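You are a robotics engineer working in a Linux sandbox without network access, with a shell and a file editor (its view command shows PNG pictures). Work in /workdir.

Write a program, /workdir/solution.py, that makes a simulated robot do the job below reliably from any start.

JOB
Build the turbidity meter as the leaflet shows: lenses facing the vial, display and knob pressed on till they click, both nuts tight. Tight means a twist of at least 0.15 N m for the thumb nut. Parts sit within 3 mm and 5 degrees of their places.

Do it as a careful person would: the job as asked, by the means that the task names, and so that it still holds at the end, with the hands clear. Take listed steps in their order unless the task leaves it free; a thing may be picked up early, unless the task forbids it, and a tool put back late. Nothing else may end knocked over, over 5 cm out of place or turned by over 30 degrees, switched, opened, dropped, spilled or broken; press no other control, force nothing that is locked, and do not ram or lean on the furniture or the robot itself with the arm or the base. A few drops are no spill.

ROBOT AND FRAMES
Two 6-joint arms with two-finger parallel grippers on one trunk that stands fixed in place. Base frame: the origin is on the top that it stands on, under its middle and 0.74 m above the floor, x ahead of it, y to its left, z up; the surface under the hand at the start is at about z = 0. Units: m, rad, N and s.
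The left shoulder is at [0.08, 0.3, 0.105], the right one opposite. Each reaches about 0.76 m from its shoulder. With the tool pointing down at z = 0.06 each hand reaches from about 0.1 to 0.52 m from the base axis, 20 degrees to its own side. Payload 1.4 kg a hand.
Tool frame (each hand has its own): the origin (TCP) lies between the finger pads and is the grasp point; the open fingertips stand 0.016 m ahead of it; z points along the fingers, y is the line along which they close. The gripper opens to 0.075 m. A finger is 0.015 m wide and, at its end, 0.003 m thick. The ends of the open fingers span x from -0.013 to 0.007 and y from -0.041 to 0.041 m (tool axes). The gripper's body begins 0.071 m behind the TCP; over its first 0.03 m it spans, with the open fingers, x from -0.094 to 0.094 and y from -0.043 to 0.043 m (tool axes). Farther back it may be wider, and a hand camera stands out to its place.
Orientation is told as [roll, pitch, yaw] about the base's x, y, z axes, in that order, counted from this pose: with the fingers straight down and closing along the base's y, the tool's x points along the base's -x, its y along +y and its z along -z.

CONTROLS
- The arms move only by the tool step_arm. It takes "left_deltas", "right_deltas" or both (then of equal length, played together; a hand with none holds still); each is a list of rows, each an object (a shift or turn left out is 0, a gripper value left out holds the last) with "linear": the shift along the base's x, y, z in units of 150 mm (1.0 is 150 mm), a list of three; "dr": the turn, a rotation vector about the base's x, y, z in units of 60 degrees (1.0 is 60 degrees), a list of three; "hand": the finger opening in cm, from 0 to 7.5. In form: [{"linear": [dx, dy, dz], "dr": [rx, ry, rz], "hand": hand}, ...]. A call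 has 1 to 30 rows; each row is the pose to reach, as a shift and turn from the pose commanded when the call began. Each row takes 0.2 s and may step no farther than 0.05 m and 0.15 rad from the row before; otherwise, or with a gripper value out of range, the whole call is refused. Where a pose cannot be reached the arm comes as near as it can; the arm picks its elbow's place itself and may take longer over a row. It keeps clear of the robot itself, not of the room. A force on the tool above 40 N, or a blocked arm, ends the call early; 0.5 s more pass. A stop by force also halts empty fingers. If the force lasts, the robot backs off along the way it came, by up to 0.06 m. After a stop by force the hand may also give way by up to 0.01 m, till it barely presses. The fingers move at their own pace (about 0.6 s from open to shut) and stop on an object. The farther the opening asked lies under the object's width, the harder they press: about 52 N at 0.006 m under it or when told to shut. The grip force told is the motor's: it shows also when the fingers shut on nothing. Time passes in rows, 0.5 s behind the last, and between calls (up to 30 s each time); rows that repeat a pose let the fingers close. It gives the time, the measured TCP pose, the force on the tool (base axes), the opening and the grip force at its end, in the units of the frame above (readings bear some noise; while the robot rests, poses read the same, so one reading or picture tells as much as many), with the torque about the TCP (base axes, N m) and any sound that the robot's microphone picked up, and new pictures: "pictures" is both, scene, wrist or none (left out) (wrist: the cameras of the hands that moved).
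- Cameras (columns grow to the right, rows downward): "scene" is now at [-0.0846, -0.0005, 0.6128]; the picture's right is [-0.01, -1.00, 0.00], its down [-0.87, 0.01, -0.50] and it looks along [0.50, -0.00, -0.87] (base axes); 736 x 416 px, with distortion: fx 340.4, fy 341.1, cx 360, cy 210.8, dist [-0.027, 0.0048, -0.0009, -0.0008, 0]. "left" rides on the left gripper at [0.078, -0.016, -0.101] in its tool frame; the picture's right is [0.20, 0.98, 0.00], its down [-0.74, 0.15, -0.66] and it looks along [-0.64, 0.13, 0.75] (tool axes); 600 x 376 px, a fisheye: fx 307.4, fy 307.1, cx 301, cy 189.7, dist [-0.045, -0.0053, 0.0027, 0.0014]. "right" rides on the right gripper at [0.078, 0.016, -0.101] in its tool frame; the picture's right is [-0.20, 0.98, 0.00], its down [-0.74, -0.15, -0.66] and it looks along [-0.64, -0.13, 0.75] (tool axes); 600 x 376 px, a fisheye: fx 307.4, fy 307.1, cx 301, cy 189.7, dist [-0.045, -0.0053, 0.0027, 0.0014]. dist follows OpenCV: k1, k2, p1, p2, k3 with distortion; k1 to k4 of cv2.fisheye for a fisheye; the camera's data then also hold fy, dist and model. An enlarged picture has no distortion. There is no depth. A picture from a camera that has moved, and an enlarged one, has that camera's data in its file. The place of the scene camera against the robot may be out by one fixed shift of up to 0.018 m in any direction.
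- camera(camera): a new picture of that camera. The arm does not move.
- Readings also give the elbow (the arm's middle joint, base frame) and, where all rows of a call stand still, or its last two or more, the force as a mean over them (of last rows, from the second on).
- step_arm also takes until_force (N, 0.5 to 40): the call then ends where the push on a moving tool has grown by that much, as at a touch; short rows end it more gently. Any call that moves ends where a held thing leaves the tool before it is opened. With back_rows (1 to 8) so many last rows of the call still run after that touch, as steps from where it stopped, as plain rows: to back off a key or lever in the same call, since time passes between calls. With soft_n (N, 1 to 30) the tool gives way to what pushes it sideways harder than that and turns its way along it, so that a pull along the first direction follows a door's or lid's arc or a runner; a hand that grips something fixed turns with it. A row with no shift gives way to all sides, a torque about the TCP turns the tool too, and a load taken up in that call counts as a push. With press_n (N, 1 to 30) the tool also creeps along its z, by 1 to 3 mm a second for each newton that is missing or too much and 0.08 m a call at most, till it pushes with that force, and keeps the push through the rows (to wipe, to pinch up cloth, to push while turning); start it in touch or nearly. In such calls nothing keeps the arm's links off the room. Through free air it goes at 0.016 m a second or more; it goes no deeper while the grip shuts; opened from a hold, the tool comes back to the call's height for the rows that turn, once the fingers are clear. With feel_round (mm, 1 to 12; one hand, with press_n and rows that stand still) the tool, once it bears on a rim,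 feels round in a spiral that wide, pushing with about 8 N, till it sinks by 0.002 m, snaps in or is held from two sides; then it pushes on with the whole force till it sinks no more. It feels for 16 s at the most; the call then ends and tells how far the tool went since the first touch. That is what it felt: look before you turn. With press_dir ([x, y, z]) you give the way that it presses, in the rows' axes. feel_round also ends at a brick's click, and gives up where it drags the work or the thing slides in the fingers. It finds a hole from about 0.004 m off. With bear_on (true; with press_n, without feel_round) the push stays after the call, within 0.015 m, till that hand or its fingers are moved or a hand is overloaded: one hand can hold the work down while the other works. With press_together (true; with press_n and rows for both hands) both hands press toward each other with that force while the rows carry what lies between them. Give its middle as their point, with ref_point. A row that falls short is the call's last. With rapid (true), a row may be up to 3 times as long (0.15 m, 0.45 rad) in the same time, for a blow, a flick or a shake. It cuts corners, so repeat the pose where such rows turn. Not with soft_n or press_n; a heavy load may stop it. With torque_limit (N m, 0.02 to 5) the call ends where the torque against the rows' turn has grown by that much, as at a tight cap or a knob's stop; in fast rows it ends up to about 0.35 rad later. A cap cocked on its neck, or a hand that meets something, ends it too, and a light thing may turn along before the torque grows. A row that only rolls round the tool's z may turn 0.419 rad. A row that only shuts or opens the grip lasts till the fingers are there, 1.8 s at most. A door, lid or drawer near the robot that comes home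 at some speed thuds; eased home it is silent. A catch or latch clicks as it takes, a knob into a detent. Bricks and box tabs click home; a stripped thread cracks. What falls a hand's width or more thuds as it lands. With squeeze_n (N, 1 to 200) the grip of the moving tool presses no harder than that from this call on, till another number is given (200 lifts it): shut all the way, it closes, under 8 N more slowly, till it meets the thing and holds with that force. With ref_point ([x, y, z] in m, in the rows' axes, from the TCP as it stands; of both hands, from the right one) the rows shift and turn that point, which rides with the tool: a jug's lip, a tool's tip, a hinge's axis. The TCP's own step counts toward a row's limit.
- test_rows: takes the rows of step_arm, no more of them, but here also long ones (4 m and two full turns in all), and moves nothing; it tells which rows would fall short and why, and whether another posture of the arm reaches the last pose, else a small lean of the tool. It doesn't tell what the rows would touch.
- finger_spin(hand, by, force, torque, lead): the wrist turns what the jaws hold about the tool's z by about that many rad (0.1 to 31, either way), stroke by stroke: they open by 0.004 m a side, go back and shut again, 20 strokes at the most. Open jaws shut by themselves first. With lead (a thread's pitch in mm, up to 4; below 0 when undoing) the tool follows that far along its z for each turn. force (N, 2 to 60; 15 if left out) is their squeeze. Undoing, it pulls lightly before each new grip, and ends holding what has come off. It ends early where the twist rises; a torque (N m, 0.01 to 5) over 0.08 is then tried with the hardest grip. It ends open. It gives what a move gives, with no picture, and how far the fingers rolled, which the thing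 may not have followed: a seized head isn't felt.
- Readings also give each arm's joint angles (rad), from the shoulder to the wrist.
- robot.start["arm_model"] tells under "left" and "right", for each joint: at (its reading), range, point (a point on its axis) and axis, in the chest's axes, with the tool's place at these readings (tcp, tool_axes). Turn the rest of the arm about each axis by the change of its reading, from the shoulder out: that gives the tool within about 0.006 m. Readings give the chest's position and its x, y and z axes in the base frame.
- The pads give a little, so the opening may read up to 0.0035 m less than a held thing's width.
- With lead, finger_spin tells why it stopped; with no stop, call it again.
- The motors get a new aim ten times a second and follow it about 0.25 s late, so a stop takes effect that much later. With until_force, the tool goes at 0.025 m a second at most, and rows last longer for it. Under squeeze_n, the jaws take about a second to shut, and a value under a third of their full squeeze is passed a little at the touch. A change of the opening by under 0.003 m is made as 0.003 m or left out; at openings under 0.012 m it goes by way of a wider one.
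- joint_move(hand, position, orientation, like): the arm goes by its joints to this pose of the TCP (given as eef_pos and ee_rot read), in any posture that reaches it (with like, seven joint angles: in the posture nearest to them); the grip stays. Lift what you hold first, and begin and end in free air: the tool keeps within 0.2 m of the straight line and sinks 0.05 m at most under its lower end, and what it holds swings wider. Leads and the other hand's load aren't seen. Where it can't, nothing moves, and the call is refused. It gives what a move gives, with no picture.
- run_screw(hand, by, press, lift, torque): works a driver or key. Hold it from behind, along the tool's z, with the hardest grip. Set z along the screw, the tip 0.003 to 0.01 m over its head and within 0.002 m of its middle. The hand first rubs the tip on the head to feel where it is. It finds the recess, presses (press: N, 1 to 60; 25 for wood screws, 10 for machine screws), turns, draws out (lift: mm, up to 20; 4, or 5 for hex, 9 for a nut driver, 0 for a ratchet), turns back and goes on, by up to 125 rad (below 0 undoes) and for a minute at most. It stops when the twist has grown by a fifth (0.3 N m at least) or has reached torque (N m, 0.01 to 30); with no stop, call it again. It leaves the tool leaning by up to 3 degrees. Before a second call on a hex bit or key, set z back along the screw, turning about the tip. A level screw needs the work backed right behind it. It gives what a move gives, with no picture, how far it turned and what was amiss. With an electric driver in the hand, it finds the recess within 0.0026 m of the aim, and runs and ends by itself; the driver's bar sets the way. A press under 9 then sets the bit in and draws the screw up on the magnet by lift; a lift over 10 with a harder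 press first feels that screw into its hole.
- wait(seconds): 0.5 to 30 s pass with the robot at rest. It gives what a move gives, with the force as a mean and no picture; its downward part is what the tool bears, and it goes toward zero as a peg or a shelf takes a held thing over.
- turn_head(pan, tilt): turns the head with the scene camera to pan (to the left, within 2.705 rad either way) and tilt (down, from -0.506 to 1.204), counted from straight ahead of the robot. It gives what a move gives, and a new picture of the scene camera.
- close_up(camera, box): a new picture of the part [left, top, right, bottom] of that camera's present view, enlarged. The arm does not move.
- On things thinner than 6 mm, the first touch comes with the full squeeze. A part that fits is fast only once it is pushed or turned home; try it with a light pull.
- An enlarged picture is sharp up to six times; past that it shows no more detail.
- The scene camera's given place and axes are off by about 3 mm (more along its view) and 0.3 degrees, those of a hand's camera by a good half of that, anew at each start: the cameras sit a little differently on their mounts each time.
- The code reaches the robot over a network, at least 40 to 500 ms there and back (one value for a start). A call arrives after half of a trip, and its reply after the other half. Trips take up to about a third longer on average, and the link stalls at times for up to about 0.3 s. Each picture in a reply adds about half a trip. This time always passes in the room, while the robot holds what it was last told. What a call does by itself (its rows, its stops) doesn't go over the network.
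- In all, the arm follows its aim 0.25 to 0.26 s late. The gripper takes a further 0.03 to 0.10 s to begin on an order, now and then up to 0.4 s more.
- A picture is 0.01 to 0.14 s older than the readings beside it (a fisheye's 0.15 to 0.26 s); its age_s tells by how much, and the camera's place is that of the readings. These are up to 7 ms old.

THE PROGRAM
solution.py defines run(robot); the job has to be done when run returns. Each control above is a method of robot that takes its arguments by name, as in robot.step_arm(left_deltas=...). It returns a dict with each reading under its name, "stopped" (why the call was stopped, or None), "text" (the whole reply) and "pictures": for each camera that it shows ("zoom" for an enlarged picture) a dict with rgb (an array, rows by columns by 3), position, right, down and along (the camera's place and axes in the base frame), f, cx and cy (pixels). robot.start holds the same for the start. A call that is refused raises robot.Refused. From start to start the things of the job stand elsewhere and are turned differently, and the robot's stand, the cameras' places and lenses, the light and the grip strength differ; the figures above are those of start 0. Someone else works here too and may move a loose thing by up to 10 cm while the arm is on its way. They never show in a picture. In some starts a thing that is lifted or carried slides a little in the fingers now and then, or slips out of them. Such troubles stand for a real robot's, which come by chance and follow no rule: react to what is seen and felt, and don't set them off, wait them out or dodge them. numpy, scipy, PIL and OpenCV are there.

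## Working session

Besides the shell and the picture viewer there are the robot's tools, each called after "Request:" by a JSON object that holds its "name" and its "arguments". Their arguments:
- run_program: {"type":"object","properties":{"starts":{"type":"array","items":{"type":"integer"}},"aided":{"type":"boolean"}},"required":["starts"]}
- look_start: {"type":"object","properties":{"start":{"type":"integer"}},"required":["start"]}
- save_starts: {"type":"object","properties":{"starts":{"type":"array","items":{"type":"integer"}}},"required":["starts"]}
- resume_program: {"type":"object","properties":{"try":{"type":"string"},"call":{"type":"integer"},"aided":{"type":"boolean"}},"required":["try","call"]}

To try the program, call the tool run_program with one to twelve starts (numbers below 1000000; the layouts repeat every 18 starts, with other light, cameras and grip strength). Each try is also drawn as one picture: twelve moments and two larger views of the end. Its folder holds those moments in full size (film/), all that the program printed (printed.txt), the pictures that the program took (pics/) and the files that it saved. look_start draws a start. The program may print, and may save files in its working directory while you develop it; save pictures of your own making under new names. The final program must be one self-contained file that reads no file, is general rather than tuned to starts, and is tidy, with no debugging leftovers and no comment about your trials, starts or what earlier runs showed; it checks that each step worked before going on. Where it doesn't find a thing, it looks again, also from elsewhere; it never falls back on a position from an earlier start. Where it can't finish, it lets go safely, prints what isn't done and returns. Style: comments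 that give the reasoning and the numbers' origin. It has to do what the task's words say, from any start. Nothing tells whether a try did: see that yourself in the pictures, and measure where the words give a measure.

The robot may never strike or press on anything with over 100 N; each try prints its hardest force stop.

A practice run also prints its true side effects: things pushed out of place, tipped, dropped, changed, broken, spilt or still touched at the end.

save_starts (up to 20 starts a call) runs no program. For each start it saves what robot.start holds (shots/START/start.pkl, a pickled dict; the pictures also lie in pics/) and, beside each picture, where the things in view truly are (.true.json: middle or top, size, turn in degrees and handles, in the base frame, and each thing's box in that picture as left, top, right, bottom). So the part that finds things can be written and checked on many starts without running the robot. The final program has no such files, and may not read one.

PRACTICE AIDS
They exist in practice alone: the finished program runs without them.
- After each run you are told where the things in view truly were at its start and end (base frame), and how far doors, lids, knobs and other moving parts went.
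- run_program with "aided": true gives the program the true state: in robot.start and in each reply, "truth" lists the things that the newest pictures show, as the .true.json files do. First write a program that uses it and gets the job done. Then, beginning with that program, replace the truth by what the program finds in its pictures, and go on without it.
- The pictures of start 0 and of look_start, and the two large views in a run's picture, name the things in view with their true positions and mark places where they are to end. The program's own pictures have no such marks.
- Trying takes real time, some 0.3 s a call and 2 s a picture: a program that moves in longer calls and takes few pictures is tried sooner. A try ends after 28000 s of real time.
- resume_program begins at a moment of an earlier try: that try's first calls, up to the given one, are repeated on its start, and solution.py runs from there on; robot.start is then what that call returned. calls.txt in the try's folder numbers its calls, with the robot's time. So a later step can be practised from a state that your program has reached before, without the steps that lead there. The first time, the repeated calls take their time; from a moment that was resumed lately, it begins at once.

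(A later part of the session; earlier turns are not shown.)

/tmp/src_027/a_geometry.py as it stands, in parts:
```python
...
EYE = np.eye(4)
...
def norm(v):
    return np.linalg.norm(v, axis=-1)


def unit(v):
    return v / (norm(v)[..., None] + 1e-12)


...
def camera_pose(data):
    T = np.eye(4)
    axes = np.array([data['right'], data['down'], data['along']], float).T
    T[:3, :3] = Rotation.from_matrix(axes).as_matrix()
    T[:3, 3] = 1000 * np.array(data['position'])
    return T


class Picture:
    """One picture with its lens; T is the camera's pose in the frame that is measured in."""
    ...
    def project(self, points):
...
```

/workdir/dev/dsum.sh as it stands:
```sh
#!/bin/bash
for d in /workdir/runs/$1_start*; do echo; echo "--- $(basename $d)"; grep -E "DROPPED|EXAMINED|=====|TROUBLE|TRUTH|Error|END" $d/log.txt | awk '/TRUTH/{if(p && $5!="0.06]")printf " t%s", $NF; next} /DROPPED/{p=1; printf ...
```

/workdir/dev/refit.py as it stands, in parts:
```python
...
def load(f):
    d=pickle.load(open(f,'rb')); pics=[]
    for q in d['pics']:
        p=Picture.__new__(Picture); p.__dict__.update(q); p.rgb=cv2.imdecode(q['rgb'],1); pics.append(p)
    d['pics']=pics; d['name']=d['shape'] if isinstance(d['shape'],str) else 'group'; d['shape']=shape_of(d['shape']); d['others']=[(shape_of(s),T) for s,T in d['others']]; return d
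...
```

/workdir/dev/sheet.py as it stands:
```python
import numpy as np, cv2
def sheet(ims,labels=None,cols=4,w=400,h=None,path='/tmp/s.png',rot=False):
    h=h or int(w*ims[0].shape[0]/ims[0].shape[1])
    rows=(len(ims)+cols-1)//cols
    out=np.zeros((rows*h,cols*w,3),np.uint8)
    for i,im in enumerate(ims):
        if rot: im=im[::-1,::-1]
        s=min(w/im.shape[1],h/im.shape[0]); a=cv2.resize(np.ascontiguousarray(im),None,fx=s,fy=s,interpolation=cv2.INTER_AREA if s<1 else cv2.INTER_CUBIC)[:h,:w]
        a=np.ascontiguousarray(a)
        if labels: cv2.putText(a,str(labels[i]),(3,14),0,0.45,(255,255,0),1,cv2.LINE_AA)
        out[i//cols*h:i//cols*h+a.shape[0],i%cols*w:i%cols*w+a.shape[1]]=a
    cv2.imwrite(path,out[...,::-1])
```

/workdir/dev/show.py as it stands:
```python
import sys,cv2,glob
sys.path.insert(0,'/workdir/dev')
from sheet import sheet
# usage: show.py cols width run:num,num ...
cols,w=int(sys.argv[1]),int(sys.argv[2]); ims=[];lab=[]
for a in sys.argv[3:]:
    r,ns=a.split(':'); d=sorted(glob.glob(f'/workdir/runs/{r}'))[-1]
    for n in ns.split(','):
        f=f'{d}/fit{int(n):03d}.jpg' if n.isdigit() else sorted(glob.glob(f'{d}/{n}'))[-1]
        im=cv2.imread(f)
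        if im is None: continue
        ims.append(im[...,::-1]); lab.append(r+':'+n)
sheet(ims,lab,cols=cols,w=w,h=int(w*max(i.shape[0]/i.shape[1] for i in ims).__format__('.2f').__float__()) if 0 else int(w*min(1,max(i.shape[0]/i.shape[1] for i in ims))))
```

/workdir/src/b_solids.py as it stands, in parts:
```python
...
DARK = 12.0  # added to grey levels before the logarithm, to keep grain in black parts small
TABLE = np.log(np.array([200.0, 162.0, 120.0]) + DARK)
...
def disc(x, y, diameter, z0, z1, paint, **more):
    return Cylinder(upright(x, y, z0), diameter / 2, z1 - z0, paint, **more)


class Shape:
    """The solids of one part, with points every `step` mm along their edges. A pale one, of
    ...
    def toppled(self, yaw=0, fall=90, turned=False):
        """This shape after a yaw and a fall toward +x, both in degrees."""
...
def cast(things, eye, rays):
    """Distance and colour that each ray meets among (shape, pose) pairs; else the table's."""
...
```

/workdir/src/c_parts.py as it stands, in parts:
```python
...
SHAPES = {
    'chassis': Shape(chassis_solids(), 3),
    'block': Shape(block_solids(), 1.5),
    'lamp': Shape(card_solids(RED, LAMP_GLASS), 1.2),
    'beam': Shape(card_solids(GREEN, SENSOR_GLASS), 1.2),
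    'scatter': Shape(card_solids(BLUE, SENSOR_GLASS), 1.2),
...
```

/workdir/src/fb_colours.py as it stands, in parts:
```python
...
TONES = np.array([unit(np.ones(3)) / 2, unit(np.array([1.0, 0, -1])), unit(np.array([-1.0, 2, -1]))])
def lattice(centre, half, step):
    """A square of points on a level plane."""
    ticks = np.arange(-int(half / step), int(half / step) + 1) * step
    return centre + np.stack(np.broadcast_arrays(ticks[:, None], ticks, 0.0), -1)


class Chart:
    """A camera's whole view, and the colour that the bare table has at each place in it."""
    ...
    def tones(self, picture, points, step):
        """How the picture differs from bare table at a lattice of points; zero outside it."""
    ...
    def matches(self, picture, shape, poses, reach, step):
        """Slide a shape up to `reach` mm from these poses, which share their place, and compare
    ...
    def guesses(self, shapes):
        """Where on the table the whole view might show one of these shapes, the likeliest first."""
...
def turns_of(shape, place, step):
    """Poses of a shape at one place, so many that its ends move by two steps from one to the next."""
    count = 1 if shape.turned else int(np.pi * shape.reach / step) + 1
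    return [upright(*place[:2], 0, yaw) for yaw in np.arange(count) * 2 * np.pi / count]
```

Request:
{"name": "run_program", "arguments": {"starts": [3,6,9,14,16,17], "aided": true}}

```text
start 3: the program ran to its end; ended at 3747 s after 2169 calls; force stops 0; side effects: none; picture: runs/031_start3/film.png
truly, at the start (base frame, m): meter chassis middle [0.179, 0.036, 0.032], turned 85.0 degrees; optics block middle [0.246, 0.256, 0.01], turned 160.0 degrees; lamp card middle [0.466, 0.137, 0.017], turned -119.0 degrees; beam sensor card middle [0.29, 0.172, 0.017], turned -112.0 degrees; scatter sensor card middle [0.413, 0.302, 0.017], turned -83.0 degrees; main board middle [0.286, 0.066, 0.025], turned 60.0 degrees; battery pack middle [0.46, -0.257, 0.011], turned 38.0 degrees; meter cover middle [0.322, -0.264, 0.023], turned 49.0 degrees; measuring vial middle [0.38, 0.132, 0.031], turned -24.0 degrees; light hood middle [0.511, 0.314, 0.017], turned 117.0 degrees; display module middle [0.402, -0.02, 0.007], turned -145.0 degrees; thumb nut middle [0.328, -0.03, 0.009], turned -102.0 degrees; thumb nut middle [0.476, 0.177, 0.009], turned -167.0 degrees; reading knob middle [0.454, 0.02, 0.009], turned 136.0 degrees; knurled rotor nut middle [0.37, -0.455, 0.007], turned 90.0 degrees; rotor plate middle [0.28, -0.47, 0.004], turned -95.0 degrees
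truly, at the end (base frame, m): meter chassis middle [0.177, 0.036, 0.032], turned 83.0 degrees; meter cover middle [0.176, 0.035, 0.035], turned 83.0 degrees; measuring vial middle [0.371, 0.328, 0.013], turned 167.0 degrees; light hood middle [0.176, -0.013, 0.068], turned -54.0 degrees; display module middle [0.178, 0.044, 0.04], turned 83.0 degrees; thumb nut middle [0.165, -0.054, 0.06], turned -112.0 degrees; thumb nut middle [0.188, 0.126, 0.06], turned -142.0 degrees; reading knob middle [0.182, 0.073, 0.061], turned 11.0 degrees; pump rotor middle [0.275, -0.56, 0.016], turned -84.0 degrees; rotor plate middle [0.28, -0.47, 0.004], turned -95.0 degrees; nylon roller middle [0.36, -0.58, 0.009], turned -90.0 degrees
display: the display is not in the hand
nut: the nut cannot be brought home as it is held
nut: the nut is not between the fingers
nut: the nut is not between the fingers
nut: the nut is not between the fingers
nut: the nut is not between the fingers
nut: the nut is not between the fingers
nut: the nut is not between the fingers
nut: the nut is not between the fingers
nut: the nut is not between the fingers
nut: the nut is not between the fingers
nut: the nut is not between the fingers
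nut: the nut is not between the fingers
nut: the nut is not between the fingers
nut: the nut is not between the fingers
nut: the nut is not between the fingers
nut: the nut is not between the fingers
nut: the nut is not between the fingers
nut: the nut is not between the fingers
nut: the nut is not between the fingers
nut: the nut is not between the fingers
nut: the nut is not between the fingers
FAILED the nut could not be built in
vial: the vial is nowhere to be seen
vial: the vial is nowhere to be seen
vial: the vial is nowhere to be seen
FAILED the vial could not be built in
Not built in: knob, hood.

start 6: the program ran to its end; ended at 2965 s after 1754 calls; force stops 0; side effects: none; picture: runs/031_start6/film.png
truly, at the start (base frame, m): meter chassis middle [0.316, 0.04, 0.032], turned -84.0 degrees; optics block middle [0.211, 0.176, 0.01], turned 38.0 degrees; lamp card middle [0.401, 0.212, 0.017], turned -46.0 degrees; beam sensor card middle [0.448, 0.238, 0.017], turned -102.0 degrees; scatter sensor card middle [0.388, 0.312, 0.017], turned -64.0 degrees; main board middle [0.312, -0.221, 0.025], turned 65.0 degrees; battery pack middle [0.401, 0.056, 0.011], turned -129.0 degrees; meter cover middle [0.194, 0.001, 0.023], turned 102.0 degrees; measuring vial middle [0.242, 0.404, 0.031], turned -126.0 degrees; light hood middle [0.281, 0.273, 0.017], turned 57.0 degrees; display module middle [0.387, -0.237, 0.007], turned 22.0 degrees; thumb nut middle [0.092, -0.064, 0.009], turned 167.0 degrees; thumb nut middle [0.166, -0.243, 0.009], turned 14.0 degrees; reading knob middle [0.342, -0.149, 0.009], turned -135.0 degrees; knurled rotor nut middle [0.37, -0.455, 0.007], turned 90.0 degrees; rotor plate middle [0.28, -0.47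, 0.004], turned -95.0 degrees
truly, at the end (base frame, m): meter chassis middle [0.316, 0.04, 0.032], turned -84.0 degrees; main board middle [0.317, 0.022, 0.037], turned -85.0 degrees; meter cover middle [0.315, 0.039, 0.035], turned -84.0 degrees; measuring vial middle [0.114, 0.003, 0.012], turned -163.0 degrees; light hood middle [0.305, 0.086, 0.068], turned -89.0 degrees; display module middle [0.317, 0.032, 0.04], turned -85.0 degrees; thumb nut middle [0.307, 0.13, 0.06], turned 79.0 degrees; thumb nut middle [0.331, -0.146, 0.012], turned -175.0 degrees; reading knob middle [0.319, 0.002, 0.061], turned 60.0 degrees; pump rotor middle [0.275, -0.56, 0.016], turned -84.0 degrees; rotor plate middle [0.28, -0.47, 0.004], turned -95.0 degrees
display: no hand can take the display to its seat
display: no hand can take the display to its seat
nut: the nut is not where it was
nut: the right arm was stopped on its way: stopped in row 13 (right hand): the held thing left the tool; the commanded pose is now the measured one
nut: the nut is nowhere to be seen
nut: the nut is nowhere to be seen
nut: the knob is not where it was
nut: the fingers do not get round the nut
nut: the fingers do not get round the nut
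FAILED the nut could not be built in
vial: the vial is nowhere to be seen
vial: the vial is nowhere to be seen
vial: the vial is nowhere to be seen
FAILED the vial could not be built in
knob: the fingers do not get round the knob
knob: the fingers do not get round the knob
Not built in: knob, hood.

start 9: the program ran to its end; ended at 6134 s after 3598 calls; force stops 0; side effects: none; picture: runs/031_start9/film.png
truly, at the start (base frame, m): meter chassis middle [0.157, 0.082, 0.032], turned -175.0 degrees; optics block middle [0.229, 0.311, 0.01], turned 65.0 degrees; lamp card middle [0.235, 0.235, 0.017], turned -47.0 degrees; beam sensor card middle [0.311, 0.188, 0.017], turned -101.0 degrees; scatter sensor card middle [0.243, 0.197, 0.017], turned -78.0 degrees; main board middle [0.318, 0.111, 0.025], turned -92.0 degrees; battery pack middle [0.413, -0.309, 0.011], turned -159.0 degrees; meter cover middle [0.357, -0.061, 0.023], turned -93.0 degrees; measuring vial middle [0.395, 0.145, 0.031], turned 89.0 degrees; light hood middle [0.421, 0.244, 0.017], turned 125.0 degrees; display module middle [0.213, -0.096, 0.007], turned -28.0 degrees; thumb nut middle [0.411, -0.213, 0.009], turned -91.0 degrees; thumb nut middle [0.523, -0.195, 0.009], turned -151.0 degrees; reading knob middle [0.247, 0.015, 0.009], turned 97.0 degrees; knurled rotor nut middle [0.37, -0.455, 0.007], turned 90.0 degrees; rotor plate middle [0.28, -0.47, 0.004], turned -95.0 degrees
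truly, at the end (base frame, m): meter chassis middle [0.157, 0.081, 0.032], turned -175.0 degrees; optics block middle [0.205, 0.086, 0.022], turned -175.0 degrees; beam sensor card middle [0.184, 0.09, 0.032], turned 95.0 degrees; main board middle [0.14, 0.08, 0.037], turned -175.0 degrees; battery pack middle [0.09, 0.075, 0.023], turned -175.0 degrees; meter cover middle [0.157, 0.082, 0.035], turned -175.0 degrees; measuring vial middle [0.269, 0.249, 0.013], turned 89.0 degrees; light hood middle [0.199, -0.004, 0.017], turned -14.0 degrees; display module middle [0.15, 0.081, 0.04], turned -175.0 degrees; thumb nut middle [0.067, 0.073, 0.06], turned 31.0 degrees; thumb nut middle [0.248, 0.09, 0.06], turned -149.0 degrees; reading knob middle [0.12, 0.078, 0.061], turned 79.0 degrees; pump rotor middle [0.275, -0.56, 0.016], turned -84.0 degrees; rotor plate middle [0.28, -0.47, 0.004], turned -95.0 degrees
vial: the vial is nowhere to be seen
vial: the vial is nowhere to be seen
vial: the vial is nowhere to be seen
FAILED the vial could not be built in
hood: the hood is not where it was
hood: the hood does not go in
hood: the hood does not go in
hood: the hood does not go in
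hood: the hood does not go in
hood: the hood does not go in
hood: the hood does not go in
hood: the hood does not go in
hood: the hood does not go in
hood: the hood does not go in
hood: the hood does not go in
hood: the hood does not go in
hood: the hood does not go in
hood: the hood does not go in
hood: the hood does not go in
hood: the hood does not go in
hood: the hood does not go in
hood: the hood does not go in
hood: the hood does not go in
hood: the hood does not go in
hood: the hood does not go in
hood: the hood does not go in
FAILED the hood could not be built in
Not built in: knob, hood.

start 14: the program ran to its end; ended at 2749 s after 1504 calls; force stops 0; side effects: none; picture: runs/031_start14/film.png
truly, at the start (base frame, m): meter chassis middle [0.204, 0.044, 0.032], turned -165.0 degrees; optics block middle [0.483, 0.158, 0.01], turned 176.0 degrees; lamp card middle [0.291, -0.071, 0.017], turned -47.0 degrees; beam sensor card middle [0.229, -0.06, 0.017], turned -99.0 degrees; scatter sensor card middle [0.411, -0.006, 0.017], turned -98.0 degrees; main board middle [0.229, -0.183, 0.025], turned 94.0 degrees; meter cover middle [0.364, -0.246, 0.023], turned 120.0 degrees; measuring vial middle [0.194, 0.157, 0.031], turned 83.0 degrees; light hood middle [0.431, 0.054, 0.017], turned 47.0 degrees; display module middle [0.437, -0.386, 0.007], turned -111.0 degrees; thumb nut middle [0.414, -0.087, 0.009], turned -17.0 degrees; thumb nut middle [0.39, -0.478, 0.009], turned 178.0 degrees; reading knob middle [0.271, -0.45, 0.009], turned -49.0 degrees; meter leaflet middle [0.598, -0.134, 0.133], turned -86.0 degrees; knurled rotor nut middle [0.37, -0.655, 0.007], turned 90.0 degrees; rotor plate middle [0.28, -0.67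, 0.004], turned -95.0 degrees
truly, at the end (base frame, m): meter chassis middle [0.204, 0.043, 0.032], turned -165.0 degrees; main board middle [0.186, 0.038, 0.037], turned -165.0 degrees; meter cover middle [0.203, 0.043, 0.035], turned -165.0 degrees; measuring vial middle [0.32, 0.217, 0.013], turned 39.0 degrees; light hood middle [0.248, 0.061, 0.068], turned 47.0 degrees; display module middle [0.195, 0.041, 0.04], turned -165.0 degrees; thumb nut middle [0.291, 0.067, 0.06], turned -22.0 degrees; thumb nut middle [0.116, 0.019, 0.06], turned -26.0 degrees; reading knob middle [0.167, 0.033, 0.061], turned -22.0 degrees; rotor plate middle [0.28, -0.67, 0.004], turned -95.0 degrees; pump rotor middle [0.275, -0.76, 0.016], turned -84.0 degrees; nylon roller middle [0.36, -0.72, 0.009], turned -90.0 degrees; knurled rotor nut middle [0.37, -0.655, 0.007], turned 90.0 degrees; nylon roller middle [0.36, -0.78, 0.009], turned -90.0 degrees
vial: the vial is nowhere to be seen
vial: the vial is nowhere to be seen
vial: the vial is nowhere to be seen
FAILED the vial could not be built in
Not built in: hood.

start 16: the program ran to its end; ended at 2600 s after 1626 calls; force stops 0; side effects: none; picture: runs/031_start16/film.png
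truly, at the start (base frame, m): meter chassis middle [0.304, 0.079, 0.032], turned 14.0 degrees; optics block middle [0.456, 0.279, 0.01], turned 170.0 degrees; lamp card middle [0.397, 0.228, 0.017], turned -58.0 degrees; beam sensor card middle [0.286, 0.284, 0.017], turned -121.0 degrees; scatter sensor card middle [0.472, 0.223, 0.017], turned -105.0 degrees; main board middle [0.114, 0.017, 0.025], turned -36.0 degrees; battery pack middle [0.402, -0.035, 0.011], turned -72.0 degrees; meter cover middle [0.402, -0.254, 0.023], turned 1.0 degrees; measuring vial middle [0.45, 0.17, 0.031], turned -60.0 degrees; light hood middle [0.217, 0.212, 0.017], turned 129.0 degrees; display module middle [0.244, -0.141, 0.007], turned 149.0 degrees; thumb nut middle [0.244, -0.289, 0.009], turned -9.0 degrees; thumb nut middle [0.119, -0.107, 0.009], turned -6.0 degrees; reading knob middle [0.391, -0.141, 0.009], turned 158.0 degrees; knurled rotor nut middle [0.37, -0.455, 0.007], turned 90.0 degrees; rotor plate middle [0.28, -0.47, 0.004], turned -95.0 degrees
truly, at the end (base frame, m): meter chassis middle [0.303, 0.079, 0.032], turned 13.0 degrees; main board middle [0.321, 0.084, 0.037], turned 13.0 degrees; meter cover middle [0.304, 0.079, 0.035], turned 14.0 degrees; measuring vial middle [0.322, 0.311, 0.013], turned -169.0 degrees; light hood middle [0.259, 0.062, 0.068], turned 35.0 degrees; display module middle [0.311, 0.082, 0.04], turned 14.0 degrees; thumb nut middle [0.391, 0.101, 0.06], turned 70.0 degrees; thumb nut middle [0.214, 0.058, 0.06], turned -40.0 degrees; reading knob middle [0.34, 0.089, 0.061], turned -54.0 degrees; pump rotor middle [0.275, -0.56, 0.016], turned -84.0 degrees; rotor plate middle [0.28, -0.47, 0.004], turned -95.0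 degrees
block: the left arm was stopped on its way: stopped in row 20 (left hand): the held thing left the tool; the commanded pose is now the measured one
vial: the vial is nowhere to be seen
vial: the vial is nowhere to be seen
vial: the vial is nowhere to be seen
FAILED the vial could not be built in
knob: the fingers do not get round the knob
Not built in: hood.

start 17: the program ran to its end; ended at 2846 s after 1530 calls; force stops 0; side effects: none; picture: runs/031_start17/film.png
truly, at the start (base frame, m): meter chassis middle [0.301, -0.015, 0.032], turned -83.0 degrees; optics block middle [0.189, -0.162, 0.01], turned 62.0 degrees; lamp card middle [0.292, 0.152, 0.017], turned -89.0 degrees; beam sensor card middle [0.29, 0.203, 0.017], turned -83.0 degrees; scatter sensor card middle [0.469, 0.124, 0.017], turned -117.0 degrees; main board middle [0.346, -0.374, 0.025], turned -142.0 degrees; battery pack middle [0.206, -0.037, 0.011], turned -144.0 degrees; meter cover middle [0.433, -0.068, 0.023], turned 68.0 degrees; measuring vial middle [0.426, 0.131, 0.031], turned 87.0 degrees; light hood middle [0.502, 0.255, 0.017], turned 88.0 degrees; display module middle [0.308, -0.224, 0.007], turned 119.0 degrees; thumb nut middle [0.052, -0.146, 0.009], turned 28.0 degrees; thumb nut middle [0.443, -0.318, 0.009], turned -69.0 degrees; reading knob middle [0.398, -0.203, 0.009], turned -131.0 degrees; knurled rotor nut middle [0.37, -0.555, 0.007], turned 90.0 degrees; rotor plate middle [0.28, -0.57, 0.004], turned -95.0 degrees
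truly, at the end (base frame, m): meter chassis middle [0.3, -0.015, 0.032], turned -83.0 degrees; main board middle [0.301, -0.033, 0.037], turned -84.0 degrees; meter cover middle [0.299, -0.015, 0.035], turned -83.0 degrees; measuring vial middle [0.308, 0.221, 0.013], turned -31.0 degrees; light hood middle [0.288, 0.032, 0.068], turned 106.0 degrees; display module middle [0.3, -0.023, 0.04], turned -83.0 degrees; thumb nut middle [0.289, 0.075, 0.06], turned 150.0 degrees; thumb nut middle [0.31, -0.106, 0.06], turned -157.0 degrees; reading knob middle [0.303, -0.053, 0.061], turned -31.0 degrees; pump rotor middle [0.275, -0.66, 0.016], turned -84.0 degrees; rotor plate middle [0.28, -0.57, 0.004], turned -95.0 degrees
nut: the nut is not where it was
vial: the vial is nowhere to be seen
vial: the vial is nowhere to be seen
vial: the vial is nowhere to be seen
FAILED the vial could not be built in
Not built in: hood.
```

```bash
cd /workdir; dev/dsum.sh 031 | sed -E 's/( > \[the nut is not between the fingers\]){3,}/ xN/; s/( > seat:hood > \[the hood does not go in\]){3,}/ xN/' | cut -c1-420; python3 - <<'E'
import numpy as np,glob
L=np.vstack([np.load(f) for f in glob.glob('/workdir/runs/031_*/lags.npy')]); print(len(L)); print(np.percentile(np.abs(L),[50,90,99,99.9,100],axis=0).round(3))
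E
```

```text
--- 031_start14
 > seat:block > seat:lamp > seat:beam
DROP scatter t90 > ex2 t90 > turn > ex0 t0 > seat:scatter > spot > seat:battery > seat:board
DROP display t180 > ex5 t180 > spot > turn > ex2 t90 > spot > turn > ex0 t0 > seat:display > seat:cover
DROP nut t180 t0 > seat:nut > ex2 t180 > turn > ex1 t90 > spot > turn > ex0 t0 > seat:nut
DROP vial t90 > [the vial is nowhere to be seen] > [the vial is nowhere to be seen] > [the vial is nowhere to be seen] > [FAILED the vial could not be built in]
DROP knob t90 > ex1 t90 > spot > turn > ex0 t0 > seat:knob
DROP hood t0 > ex0 t0 > seat:hood > [od',) cpu 383]
--- 031_start16
 > seat:block > [the left arm was stopped on its way: stopp] > seat:block > seat:lamp
DROP beam t90 > ex3 t90 > turn > ex2 t90 > spot > turn > ex0 t0 > seat:beam > seat:scatter > seat:battery > seat:board
DROP display t180 > ex5 t180 > spot > turn > ex1 t90 > spot > turn > ex0 t0 > seat:display > seat:cover
DROP nut t180 t0 > seat:nut > ex2 t180 > turn > ex1 t90 > spot > turn > ex0 t0 > seat:nut
DROP vial t90 > [the vial is nowhere to be seen] > [the vial is nowhere to be seen] > [the vial is nowhere to be seen] > [FAILED the vial could not be built in]
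DROP knob t180 > ex2 t180 > turn > ex1 t90 > spot > [the fingers do not get round the knob] > spot > turn > ex0 t0 > seat:knob
DROP hood t0 > ex0 t0 > seat:hood > [od',) cpu 448]
--- 031_start17
 > spot > seat:block > seat:lamp > seat:beam
DROP scatter t90 > ex2 t90 > spot > turn > ex0 t0 > seat:scatter > seat:battery > seat:board
DROP display t0 > ex0 t0 > seat:display > spot > seat:cover
DROP nut t0 t180 > seat:nut > ex2 t180 > turn > [the nut is not where it was] > ex2 t180 > turn > ex1 t90 > spot > turn > ex0 t0 > seat:nut
DROP vial t90 > [the vial is nowhere to be seen] > [the vial is nowhere to be seen] > [the vial is nowhere to be seen] > [FAILED the vial could not be built in]
DROP knob t86 > ex1 t86 > turn > ex0 t0 > seat:knob
DROP hood t90 > ex1 t90 > spot > turn > ex0 t0 > seat:hood > [od',) cpu 430]
--- 031_start3
 > seat:block
DROP lamp t90 > ex2 t90 > turn > ex0 t0 > seat:lamp > seat:beam > seat:scatter > seat:battery > seat:board
DROP display t180 > ex5 t180 > turn > [the display is not in the hand] > ex5 t180 > spot > turn > ex1 t90 > spot > turn > ex0 t0 > seat:display > seat:cover
DROP nut t180 t0 > seat:nut > ex0 t180 > seat:nut > [the nut cannot be brought home as it is he] > ex0 t180 > seat:nut xN > [FAILED the nut could not be built in]
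DROP vial t90 > [the vial is nowhere to be seen] > [the vial is nowhere to be seen] > [the vial is nowhere to be seen] > [FAILED the vial could not be built in]
DROP knob t90 > ex1 t90 > spot > turn > ex0 t0 > seat:knob
DROP hood t0 > ex0 t0 > seat:hood > [ob', 'hood') cpu 402]
--- 031_start6
 > seat:block
DROP lamp t90 > ex1 t90 > spot > turn > ex0 t0 > seat:lamp > seat:beam > seat:scatter > seat:battery > spot > seat:board
DROP display t0 > ex5 t0 > [no hand can take the display to its seat] > ex5 t0 > [no hand can take the display to its seat] > ex0 t0 > seat:display > spot > seat:cover > seat:nut > ex2 t180 > turn > [the nut is not where it was] > ex0 t180 > seat:nut > [the right arm was stopped on its way: stop] > [the nut is nowhere to be seen] > [the nut is nowhere to be seen] > ex1 t90 > spot > [the knob is not where it was] > tu
DROP vial t90 > [the vial is nowhere to be seen] > [the vial is nowhere to be seen] > [the vial is nowhere to be seen] > [FAILED the vial could not be built in]
DROP knob t90 > ex1 t90 > spot > [the fingers do not get round the knob] > spot > turn > ex2 t180 > turn > ex2 t180 > turn > ex1 t90 > spot > turn > [the fingers do not get round the knob] > turn > ex0 t0 > seat:knob > seat:hood > [ob', 'hood') cpu 813]
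--- 031_start9
 > seat:block
DROP lamp t90 > ex2 t90 > spot > turn > ex0 t0 > seat:lamp > seat:beam > seat:scatter > seat:battery > seat:board
DROP display t180 > ex5 t180 > spot > turn > ex2 t90 > spot > turn > ex0 t0 > seat:display > seat:cover
DROP nut t0 t54 > seat:nut > ex3 t54 > turn > ex0 t0 > seat:nut
DROP vial t90 > [the vial is nowhere to be seen] > [the vial is nowhere to be seen] > [the vial is nowhere to be seen] > [FAILED the vial could not be built in]
DROP knob t90 > ex1 t90 > turn > ex0 t0 > seat:knob
DROP hood t180 > ex0 t180 > seat:hood > [the hood is not where it was] > ex0 t180 xN > [FAILED the hood could not be built in] > [ob', 'hood') cpu 624]
4300
[[0.002 0.005 0.005 0.004 0.002 0.003]
 [0.006 0.012 0.013 0.01  0.006 0.009]
 [0.014 0.02  0.023 0.019 0.014 0.016]
 [0.02  0.044 0.033 0.031 0.03  0.019]
 [0.023 0.067 0.045 0.078 0.059 0.021]]
```

```bash
cd /workdir; for s in 14 16 17 3; do f=runs/031_start$s/log.txt; n=$(grep -n "DROPPED vial" $f | cut -d: -f1); sed -n "$n,\$p" $f | grep -E "TRUTH vial" | head -1 | cut -c1-50; sed -n "$n,\$p" $f | grep -E "JUDGE vial|CONFIRM vial|fit[0-9]* vial1" | grep -B6 -E "CONFIRM vial (scene|left|right) posture 1" | grep -vE "JUDGE vial vial2? " | cut -c1-75| head -8; done
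```

```text
   TRUTH vial [0.32, 0.217, 0.013] in chassis [-15
  CONFIRM vial scene posture 0 [ 480.14 -286.92] 0 0.85 NO
   fit434 vial1 q=0.76 n=253 d [ 3.94  3.24 -0.6  -0.02  0.04 15.19] sd [0.
   fit435 vial1 q=0.57 n=260 d [ 3.62  3.88 -0.01  0.08  0.11 12.71] sd [0.
   JUDGE vial vial1 0.59 0.76
  CONFIRM vial scene posture 1 [319.5  212.42] 113 1.35 NO
--
  CONFIRM vial scene posture 0 [ 476.32 -222.76] 0 0.86 NO
   fit439 vial1 q=0.18 n=248 d [-8.88  4.19  0.03 -0.01 -0.01 -1.93] sd [0.
   TRUTH vial [0.322, 0.311, 0.013] in chassis [ 7
  CONFIRM vial scene posture 0 [491.85 126.78] 0 0.86 NO
   fit556 vial1 q=0.24 n=260 d [-5.29 -3.55  0.14  0.11 -0.04 15.99] sd [0.
   fit557 vial1 q=0.19 n=242 d [ 3.96 -5.82  0.04 -0.02  0.01 -2.41] sd [0.
   JUDGE vial vial1 0.62 0.24
  CONFIRM vial scene posture 1 [ 345.71 -562.39] -49 0.86 NO
--
  CONFIRM vial scene posture 0 [492.33 -29.88] 0 0.79 NO
   fit560 vial1 q=0.24 n=245 d [ 0.28 -5.06 -0.04 -0.03  0.01 -4.62] sd [0.
   TRUTH vial [0.308, 0.221, 0.013] in chassis [-2
  CONFIRM vial scene posture 0 [489.46  42.48] 0 0.88 NO
   fit569 vial1 q=0.20 n=260 d [ 6.32 -6.88 -0.02 -0.01  0.01 -7.87] sd [0.
   fit570 vial1 q=0.17 n=242 d [ 5.82 -6.28 -0.04  0.01 -0.    3.27] sd [0.
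   JUDGE vial vial1 0.6 0.2
  CONFIRM vial scene posture 1 [ 344.72 -596.64] -56 0.79 NO
--
  CONFIRM vial scene posture 0 [ 485.64 -101.79] 0 0.96 NO
   fit576 vial1 q=0.21 n=245 d [-3.39  1.68  0.    0.   -0.    4.27] sd [0.
   TRUTH vial [0.371, 0.328, 0.013] in chassis [ 3
  CONFIRM vial scene posture 0 [491.45 206.69] 0 0.92 NO
   fit518 vial1 q=0.22 n=260 d [-4.48 -4.48 -0.   -0.02  0.02 16.07] sd [0.
   fit519 vial1 q=0.13 n=243 d [ 5.55 -5.65  0.04  0.01 -0.01 -6.22] sd [0.
   JUDGE vial vial1 0.62 0.22
  CONFIRM vial scene posture 1 [ 345.69 -559.  ] -49 0.83 NO
--
  CONFIRM vial scene posture 0 [493.12 102.97] 0 0.91 NO
   fit527 vial1 q=0.22 n=244 d [ 8.2   3.8  -0.01  0.    0.   -5.24] sd [0.
```

```bash
cd /workdir/dev; cat dv.py | head -30; cat > t5.py <<'E'
# rectified views of the lying vial in the head's picture
from dv import *
import json,glob,re
ims=[];lab=[]
for r,(x,y,yaw) in {'031_start14':(320,217,39),'031_start16':(322,311,-169),'031_start17':(308,221,-31),'031_start3':(371,328,167),'031_start6':(114,3,-163),'031_start9':(269,249,89),'030_start15':(370,-314,-170)}.items():
    fs=sorted(glob.glob(f'/workdir/runs/{r}/pics/*_scene.png'),key=lambda f:int(f.split('/')[-1].split('_')[0]))
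    f=fs[-2]; d=json.load(open(f.replace('.png','.json'))); d['rgb']=cv2.imread(f)[...,::-1].copy()
    pic=Picture(d,camera_pose(d)); px=pic.project(np.array([[x,y,12.]]))[0].astype(int)
    crop=d['rgb'][max(0,px[1]-30):px[1]+30,max(0,px[0]-30):px[0]+30]
    ims.append(cv2.resize(crop,(360,360),interpolation=cv2.INTER_CUBIC)); lab.append(r+f[-16:])
sheet(ims,lab,cols=4,w=360,h=360)
E
python3 t5.py
```

```text
"""Development helpers: loads src/* into this namespace."""
import sys, glob, pickle, json, time, os
sys.path.insert(0,'/workdir/dev')
for _f in sorted(glob.glob('/workdir/src/*.py')): exec(compile(open(_f).read(),_f,'exec'))
from sheet import sheet
np.set_printoptions(precision=2,suppress=True,linewidth=170)
def read_pose(rd,h):
    T=np.eye(4); T[:3,:3]=Rotation.from_euler('xyz',rd[h+'_ee_rot']).as_matrix()@np.diag([-1.,1,-1]); T[:3,3]=1000*np.array(rd[h+'_eef_pos']); return T
def overlay(pic,items,others=(),crop=True,up=1,gamma=0.75):
    im=(255*(pic.rgb/255.)**gamma).astype(np.uint8)
    if up!=1: im=cv2.resize(im,None,fx=up,fy=up,interpolation=cv2.INTER_CUBIC)
    P=[]
    for k,(shape,T) in enumerate(items):
        e=Edges(pic,shape,T,list(others)+[it for j,it in enumerate(items) if j!=k],pic.pixel_size(T[:3,3]),most=900)
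        if not len(e.points): continue
        e.noise=np.maximum(0.5,np.hypot(.12,e.vague)/pic.pixel_size(T[:3,3])); e.trace(level_for(pic,T[:3,3],0.12),5); g,w,J=e.match(T,2*np.maximum(e.noise,0.5*e.scale))
        u=(e.pixels+0.5)*up-0.5; P.append(u)
        for p,ww in zip(u,w): cv2.circle(im,tuple((p*16).astype(int)),20,(0,255,0) if ww>0.4 else (255,0,0),-1,cv2.LINE_AA,4)
    if crop and P:
        P=np.vstack(P); a=np.maximum(P.min(0)-15,0).astype(int); b=(P.max(0)+15).astype(int); im=im[a[1]:b[1],a[0]:b[0]]
    return im
def render(pic,things,k=2):
    H,W=pic.rgb.shape[:2]; v,u=np.mgrid[0:H:k,0:W:k]
    rays=unit(np.c_[(np.c_[u.ravel(),v.ravel()]-pic.centre)/pic.f,np.ones(u.size)])@pic.T[:3,:3].T
    d,c=cast(things,pic.eye,rays); return np.clip(np.exp(c)-DARK,0,255).astype(np.uint8).reshape(*u.shape,3)
KIND={'meter chassis':'chassis','optics block':'block','lamp card':'lamp','beam sensor card':'beam','scatter sensor card':'scatter','main board':'board','battery pack':'battery','display module':'display','meter cover':'cover','thumb nut':'nut','reading knob':'knob','measuring vial':'vial','light hood':'hood'}
def truth_of(start):
    TT=json.load(open(f'/workdir/shots/{start%18}/pics/000_scene.true.json'))['things']
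    return [(KIND[t['name']],upright(1000*t['centre'][0],1000*t['centre'][1],0,t['yaw']*DEG)) for t in TT if t['name'] in KIND]
```

View /tmp/s.png

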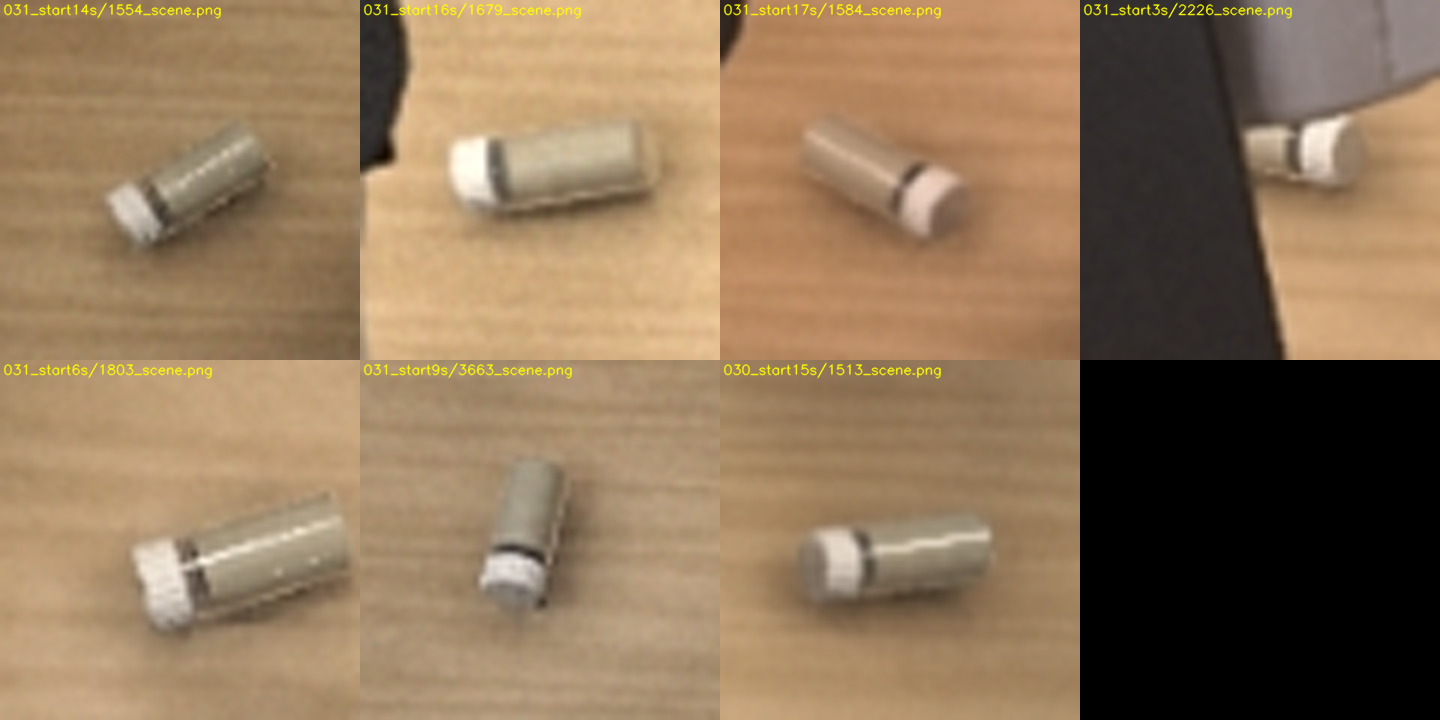

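```bash
cd /workdir/dev; cat > t6.py <<'E'
from dv import *
import json,glob
def say(*a): pass
class E(Eye):
    tool=EYE
    def __init__(s,p): s.p=p
    def photo(s): return s.p
def lying(P,L=(46,51)):
    return Shape([disc(0,0,24.2,0,L[0],P[0]),disc(0,0,24.2,L[0],L[1],P[1]),disc(0,0,24.8,51,62,P[2],fillet=0.7)],1.2,pale=True,turned=True).toppled()
P=[((165,145,113),(150,126,96)),((110,95,80),(100,85,70)),((233,219,204),(175,150,128))]
cases=[]
for r,(x,y) in {'031_start14':(320,217),'031_start16':(322,311),'031_start17':(308,221),'031_start6':(114,3),'031_start9':(269,249),'030_start15':(370,-314)}.items():
    fs=sorted(glob.glob(f'/workdir/runs/{r}/pics/*_scene.png'),key=lambda f:int(f.split('/')[-1].split('_')[0]))
    f=fs[-2]; d=json.load(open(f.replace('.png','.json'))); d['rgb']=cv2.imread(f)[...,::-1].copy()
    cases.append((r,np.array([x,y,0.]),Chart(E(Picture(d,camera_pose(d))),np.array([280,0,0]))))
for it in range(3):
    s=lying(P); acc={}
    for r,c,ch in cases:
        l,T=max(ch.matches(ch.picture,s,turns_of(s,c,0.8),24,1.5),key=lambda m:m[0])
        pts=lattice(T[:3,3]+[0,0,12],45,1.0); o=ch.picture.eye; rays=unit(pts.reshape(-1,3)-o)
        dep,col=cast([(s,T)],o,rays); tones=ch.tones(ch.picture,pts,1.0).reshape(-1,3); lg=np.linalg.solve(TONES,tones.T).T+TABLE
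        for i,so in enumerate(s.solids):
            for k in (0,1):
                m=np.all(np.abs(col-so.paint[k])<1e-6,1)&(dep<np.inf); acc.setdefault((i,k),[]).append(lg[m])
        if it==2:
            g=[(round(a,2),TT[:2,3].round(),sh is s) for a,TT,sh in itertools.islice(ch.guesses([SHAPES['vial'],s]),30)]
            rank=[i for i,x in enumerate(g) if norm(x[1]-c[:2])<30]
            print(r,round(l,2),(T[:3,3]-c).round(),'rank',rank[:1],[g[i][0] for i in rank[:1]],'top',[(x[0],x[1].tolist()) for x in g[:3]])
    P=[[tuple((np.exp(np.median(np.vstack(acc[i,k]),0))-DARK).round().astype(int).tolist()) for k in (0,1)] for i in range(3)]; print(P)
E
python3 t6.py
```

```text
[[(160, 136, 105), (146, 118, 88)], [(141, 125, 108), (134, 113, 90)], [(235, 218, 201), (160, 138, 117)]]
[[(155, 131, 101), (148, 119, 89)], [(147, 131, 115), (135, 112, 89)], [(233, 217, 199), (156, 133, 110)]]
031_start14 0.8 [-14. -12.   0.] rank [0] [np.float32(0.72)] top [(np.float32(0.72), [306.0, 208.0]), (np.float32(0.69), [471.0, -202.0]), (np.float32(0.68), [478.0, -313.0])]
031_start16 0.79 [-3. -4.  0.] rank [0] [np.float32(0.75)] top [(np.float32(0.75), [318.0, 308.0]), (np.float32(0.71), [494.0, 223.0]), (np.float32(0.7), [490.0, -140.0])]
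031_start17 0.73 [-14.  14.   0.] rank [5] [np.float32(0.67)] top [(np.float32(0.72), [490.0, 147.0]), (np.float32(0.7), [482.0, -148.0]), (np.float32(0.7), [482.0, -182.0])]
031_start6 0.77 [-16. -20.   0.] rank [0] [np.float32(0.73)] top [(np.float32(0.73), [96.0, -18.0]), (np.float32(0.71), [452.0, 208.0]), (np.float32(0.71), [329.0, -573.0])]
031_start9 0.8 [ 6. -2.  0.] rank [0] [np.float32(0.75)] top [(np.float32(0.75), [272.0, 246.0]), (np.float32(0.71), [337.0, -546.0]), (np.float32(0.66), [337.0, -485.0])]
030_start15 0.79 [-20.   6.   0.] rank [0] [np.float32(0.71)] top [(np.float32(0.71), [352.0, -309.0]), (np.float32(0.71), [486.0, -378.0]), (np.float32(0.7), [482.0, -14.0])]
[[(150, 126, 97), (154, 124, 91)], [(147, 131, 114), (137, 111, 87)], [(225, 208, 191), (152, 129, 103)]]
```

```bash
cd /workdir/dev; sed -i 's/^P=.*/P=[((177,162,138),(150,126,96)),((107,96,93),(100,85,70)),((225,214,212),(160,138,117))]; L=eval(sys.argv[1])/; s/for it in range(3):/for it in (2,):/; s/s=lying(P)/s=lying(P,L)/' t6.py; for L in "(46,51)" "(47,51)"; do python3 t6.py $L | cut -c1-75; done
```

```text
031_start14 0.76 [-4. -6.  0.] rank [0] [np.float32(0.72)] top [(np.float32
031_start16 0.77 [10. -3.  0.] rank [3] [np.float32(0.7)] top [(np.float32(
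031_start17 0.78 [ 0. 10.  0.] rank [0] [np.float32(0.76)] top [(np.float32
031_start6 0.76 [ -6. -18.   0.] rank [0] [np.float32(0.73)] top [(np.float
031_start9 0.82 [ 9. 10.  0.] rank [1] [np.float32(0.68)] top [(np.float32(
030_start15 0.72 [-3.  4.  0.] rank [6] [np.float32(0.62)] top [(np.float32
[[(189, 168, 139), (148, 126, 99)], [(148, 131, 113), (128, 110, 90)], [(23
031_start14 0.76 [-4. -8.  0.] rank [0] [np.float32(0.71)] top [(np.float32
031_start16 0.77 [10. -3.  0.] rank [5] [np.float32(0.69)] top [(np.float32
031_start17 0.78 [ 0. 10.  0.] rank [0] [np.float32(0.76)] top [(np.float32
031_start6 0.75 [ -6. -18.   0.] rank [0] [np.float32(0.73)] top [(np.float
031_start9 0.81 [ 9. 10.  0.] rank [2] [np.float32(0.67)] top [(np.float32(
030_start15 0.72 [-3.  3.  0.] rank [6] [np.float32(0.62)] top [(np.float32
[[(189, 167, 138), (148, 126, 98)], [(147, 132, 113), (126, 108, 90)], [(23
```

```bash
cd /workdir; for p in "3 nut" "9 hood" "6 nut"; do set -- $p; f=runs/031_start$1/log.txt; n=$(grep -n "EXAMINED $2 0" $f | head -1 | cut -d: -f1); sed -n "$((n-16)),${n}p" $f | grep -E "fit[0-9]+ $2|JUDGE|CONFIRM" | cut -c1-100; done
```

```text
   fit405 nut q=0.61 n=121 d [ 0.82  0.08  0.13 -0.08 -0.   -4.37] sd [0.29 0.09 0.71 0.23 0.26 2.42
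   JUDGE nut nut 0.91 0.61
   fit406 nut1 q=0.33 n=139 d [ 0.21  0.3   0.42 -0.04  0.02  5.18] sd [0.27 0.09 0.66 0.24 0.25 0.5
   fit407 nut1 q=0.26 n=136 d [-6.21  0.46  0.5  -0.06  0.    3.36] sd [0.29 0.1  0.66 0.24 0.25 0.6
   JUDGE nut nut1 0.88 0.33
   fit408 nut2 q=0.37 n=125 d [-0.26 -0.46 -0.09 -0.06 -0.14 -4.02] sd [0.29 0.07 0.69 0.21 0.25 2.7
   JUDGE nut nut2 0.92 0.37
   fit409 nut3 q=0.50 n=126 d [ -0.62   0.3    0.25  -0.08   0.09 -10.54] sd [0.28 0.09 0.66 0.23 0.
   fit410 nut3 q=0.33 n=138 d [ 0.62  0.21  0.53 -0.09  0.04 -7.43] sd [0.28 0.09 0.66 0.24 0.24 0.6
   JUDGE nut nut3 0.91 0.5
  CONFIRM nut left posture 0 [371.67 267.26] 4 1.51 
   JUDGE hood hood1 0.89 0.56
   fit661 hood2 q=0.65 n=241 d [ 1.02  0.53 -0.    0.   -0.14 -0.05] sd [0.35 0.07 0.4  0.12 0.13 5.
   JUDGE hood hood2 0.99 0.65
  CONFIRM hood scene posture 0 [409.75 -33.61] 0 1.81 
   fit662 hood q=0.95 n=119 d [ 0.01 -0.72 -0.4  -0.04  0.09 -0.01] sd [0.28 0.1  0.67 0.16 0.23 5.0
   JUDGE hood hood 0.9 0.95
   fit663 hood1 q=0.27 n=167 d [ 3.7   2.53 -0.94  0.18  0.1  -0.56] sd [0.33 0.15 0.73 0.25 0.28 0.
   fit664 hood1 q=0.32 n=122 d [ 3.91  2.78 -1.16 -0.04  0.01 -1.44] sd [0.34 0.18 0.74 0.28 0.28 0.
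   JUDGE hood hood1 0.87 0.32
   fit665 hood2 q=0.49 n=192 d [-0.04 -0.8  -0.2  -0.39 -0.29 -1.61] sd [0.33 0.12 0.81 0.19 0.23 3.
   JUDGE hood hood2 0.93 0.49
  CONFIRM hood right posture 0 [409.62 -31.4 ] 0 1.85 
   fit706 nut q=0.59 n=122 d [0.41 0.26 0.1  0.05 0.02 7.02] sd [0.34 0.09 0.8  0.24 0.29 2.27] 0.1s
   JUDGE nut nut 0.93 0.59
   fit707 nut1 q=0.33 n=139 d [-0.46  0.45  0.18 -0.    0.07  9.31] sd [0.3  0.09 0.73 0.25 0.28 0.5
   fit708 nut1 q=0.31 n=137 d [ -4.87   0.2    0.97  -0.19  -0.1  -15.82] sd [0.32 0.09 0.73 0.25 0.
   JUDGE nut nut1 0.91 0.33
   fit709 nut2 q=0.55 n=121 d [ 0.14  0.31 -0.47  0.11 -0.09  4.22] sd [0.32 0.08 0.77 0.22 0.28 3.5
   JUDGE nut nut2 0.95 0.55
   fit710 nut3 q=0.38 n=126 d [ 0.19  0.17 -0.04 -0.05  0.02 -9.81] sd [0.31 0.09 0.72 0.24 0.29 1. 
   fit711 nut3 q=0.24 n=132 d [  2.09  -2.45   0.1   -0.05  -0.03 -13.21] sd [0.32 0.1  0.74 0.25 0.
   JUDGE nut nut3 0.92 0.38
  CONFIRM nut right posture 0 [ 239.38 -275.66] -7 1.52 
```

```bash
cd /workdir; python3 dev/show.py 4 390 031_start3:405,408 031_start6:706,709 031_start9:660,661,662,665; ls runs/031_start3/fit40[58].pkl runs/031_start6/fit70[69].pkl runs/031_start9/fit66[0-5].pkl 2>/dev/null; grep -n "SAVE" dev/tail.py | head -2 | cut -c1-150
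```

```text
runs/031_start3/fit405.pkl
runs/031_start6/fit706.pkl
24:SAVE={'vial','knob','nut','pin','hood','battery','cover','group','block','lamp','beam','scatter','board','display'}
37:    if name in SAVE and (f.quality<0.62 or KEEP):
```

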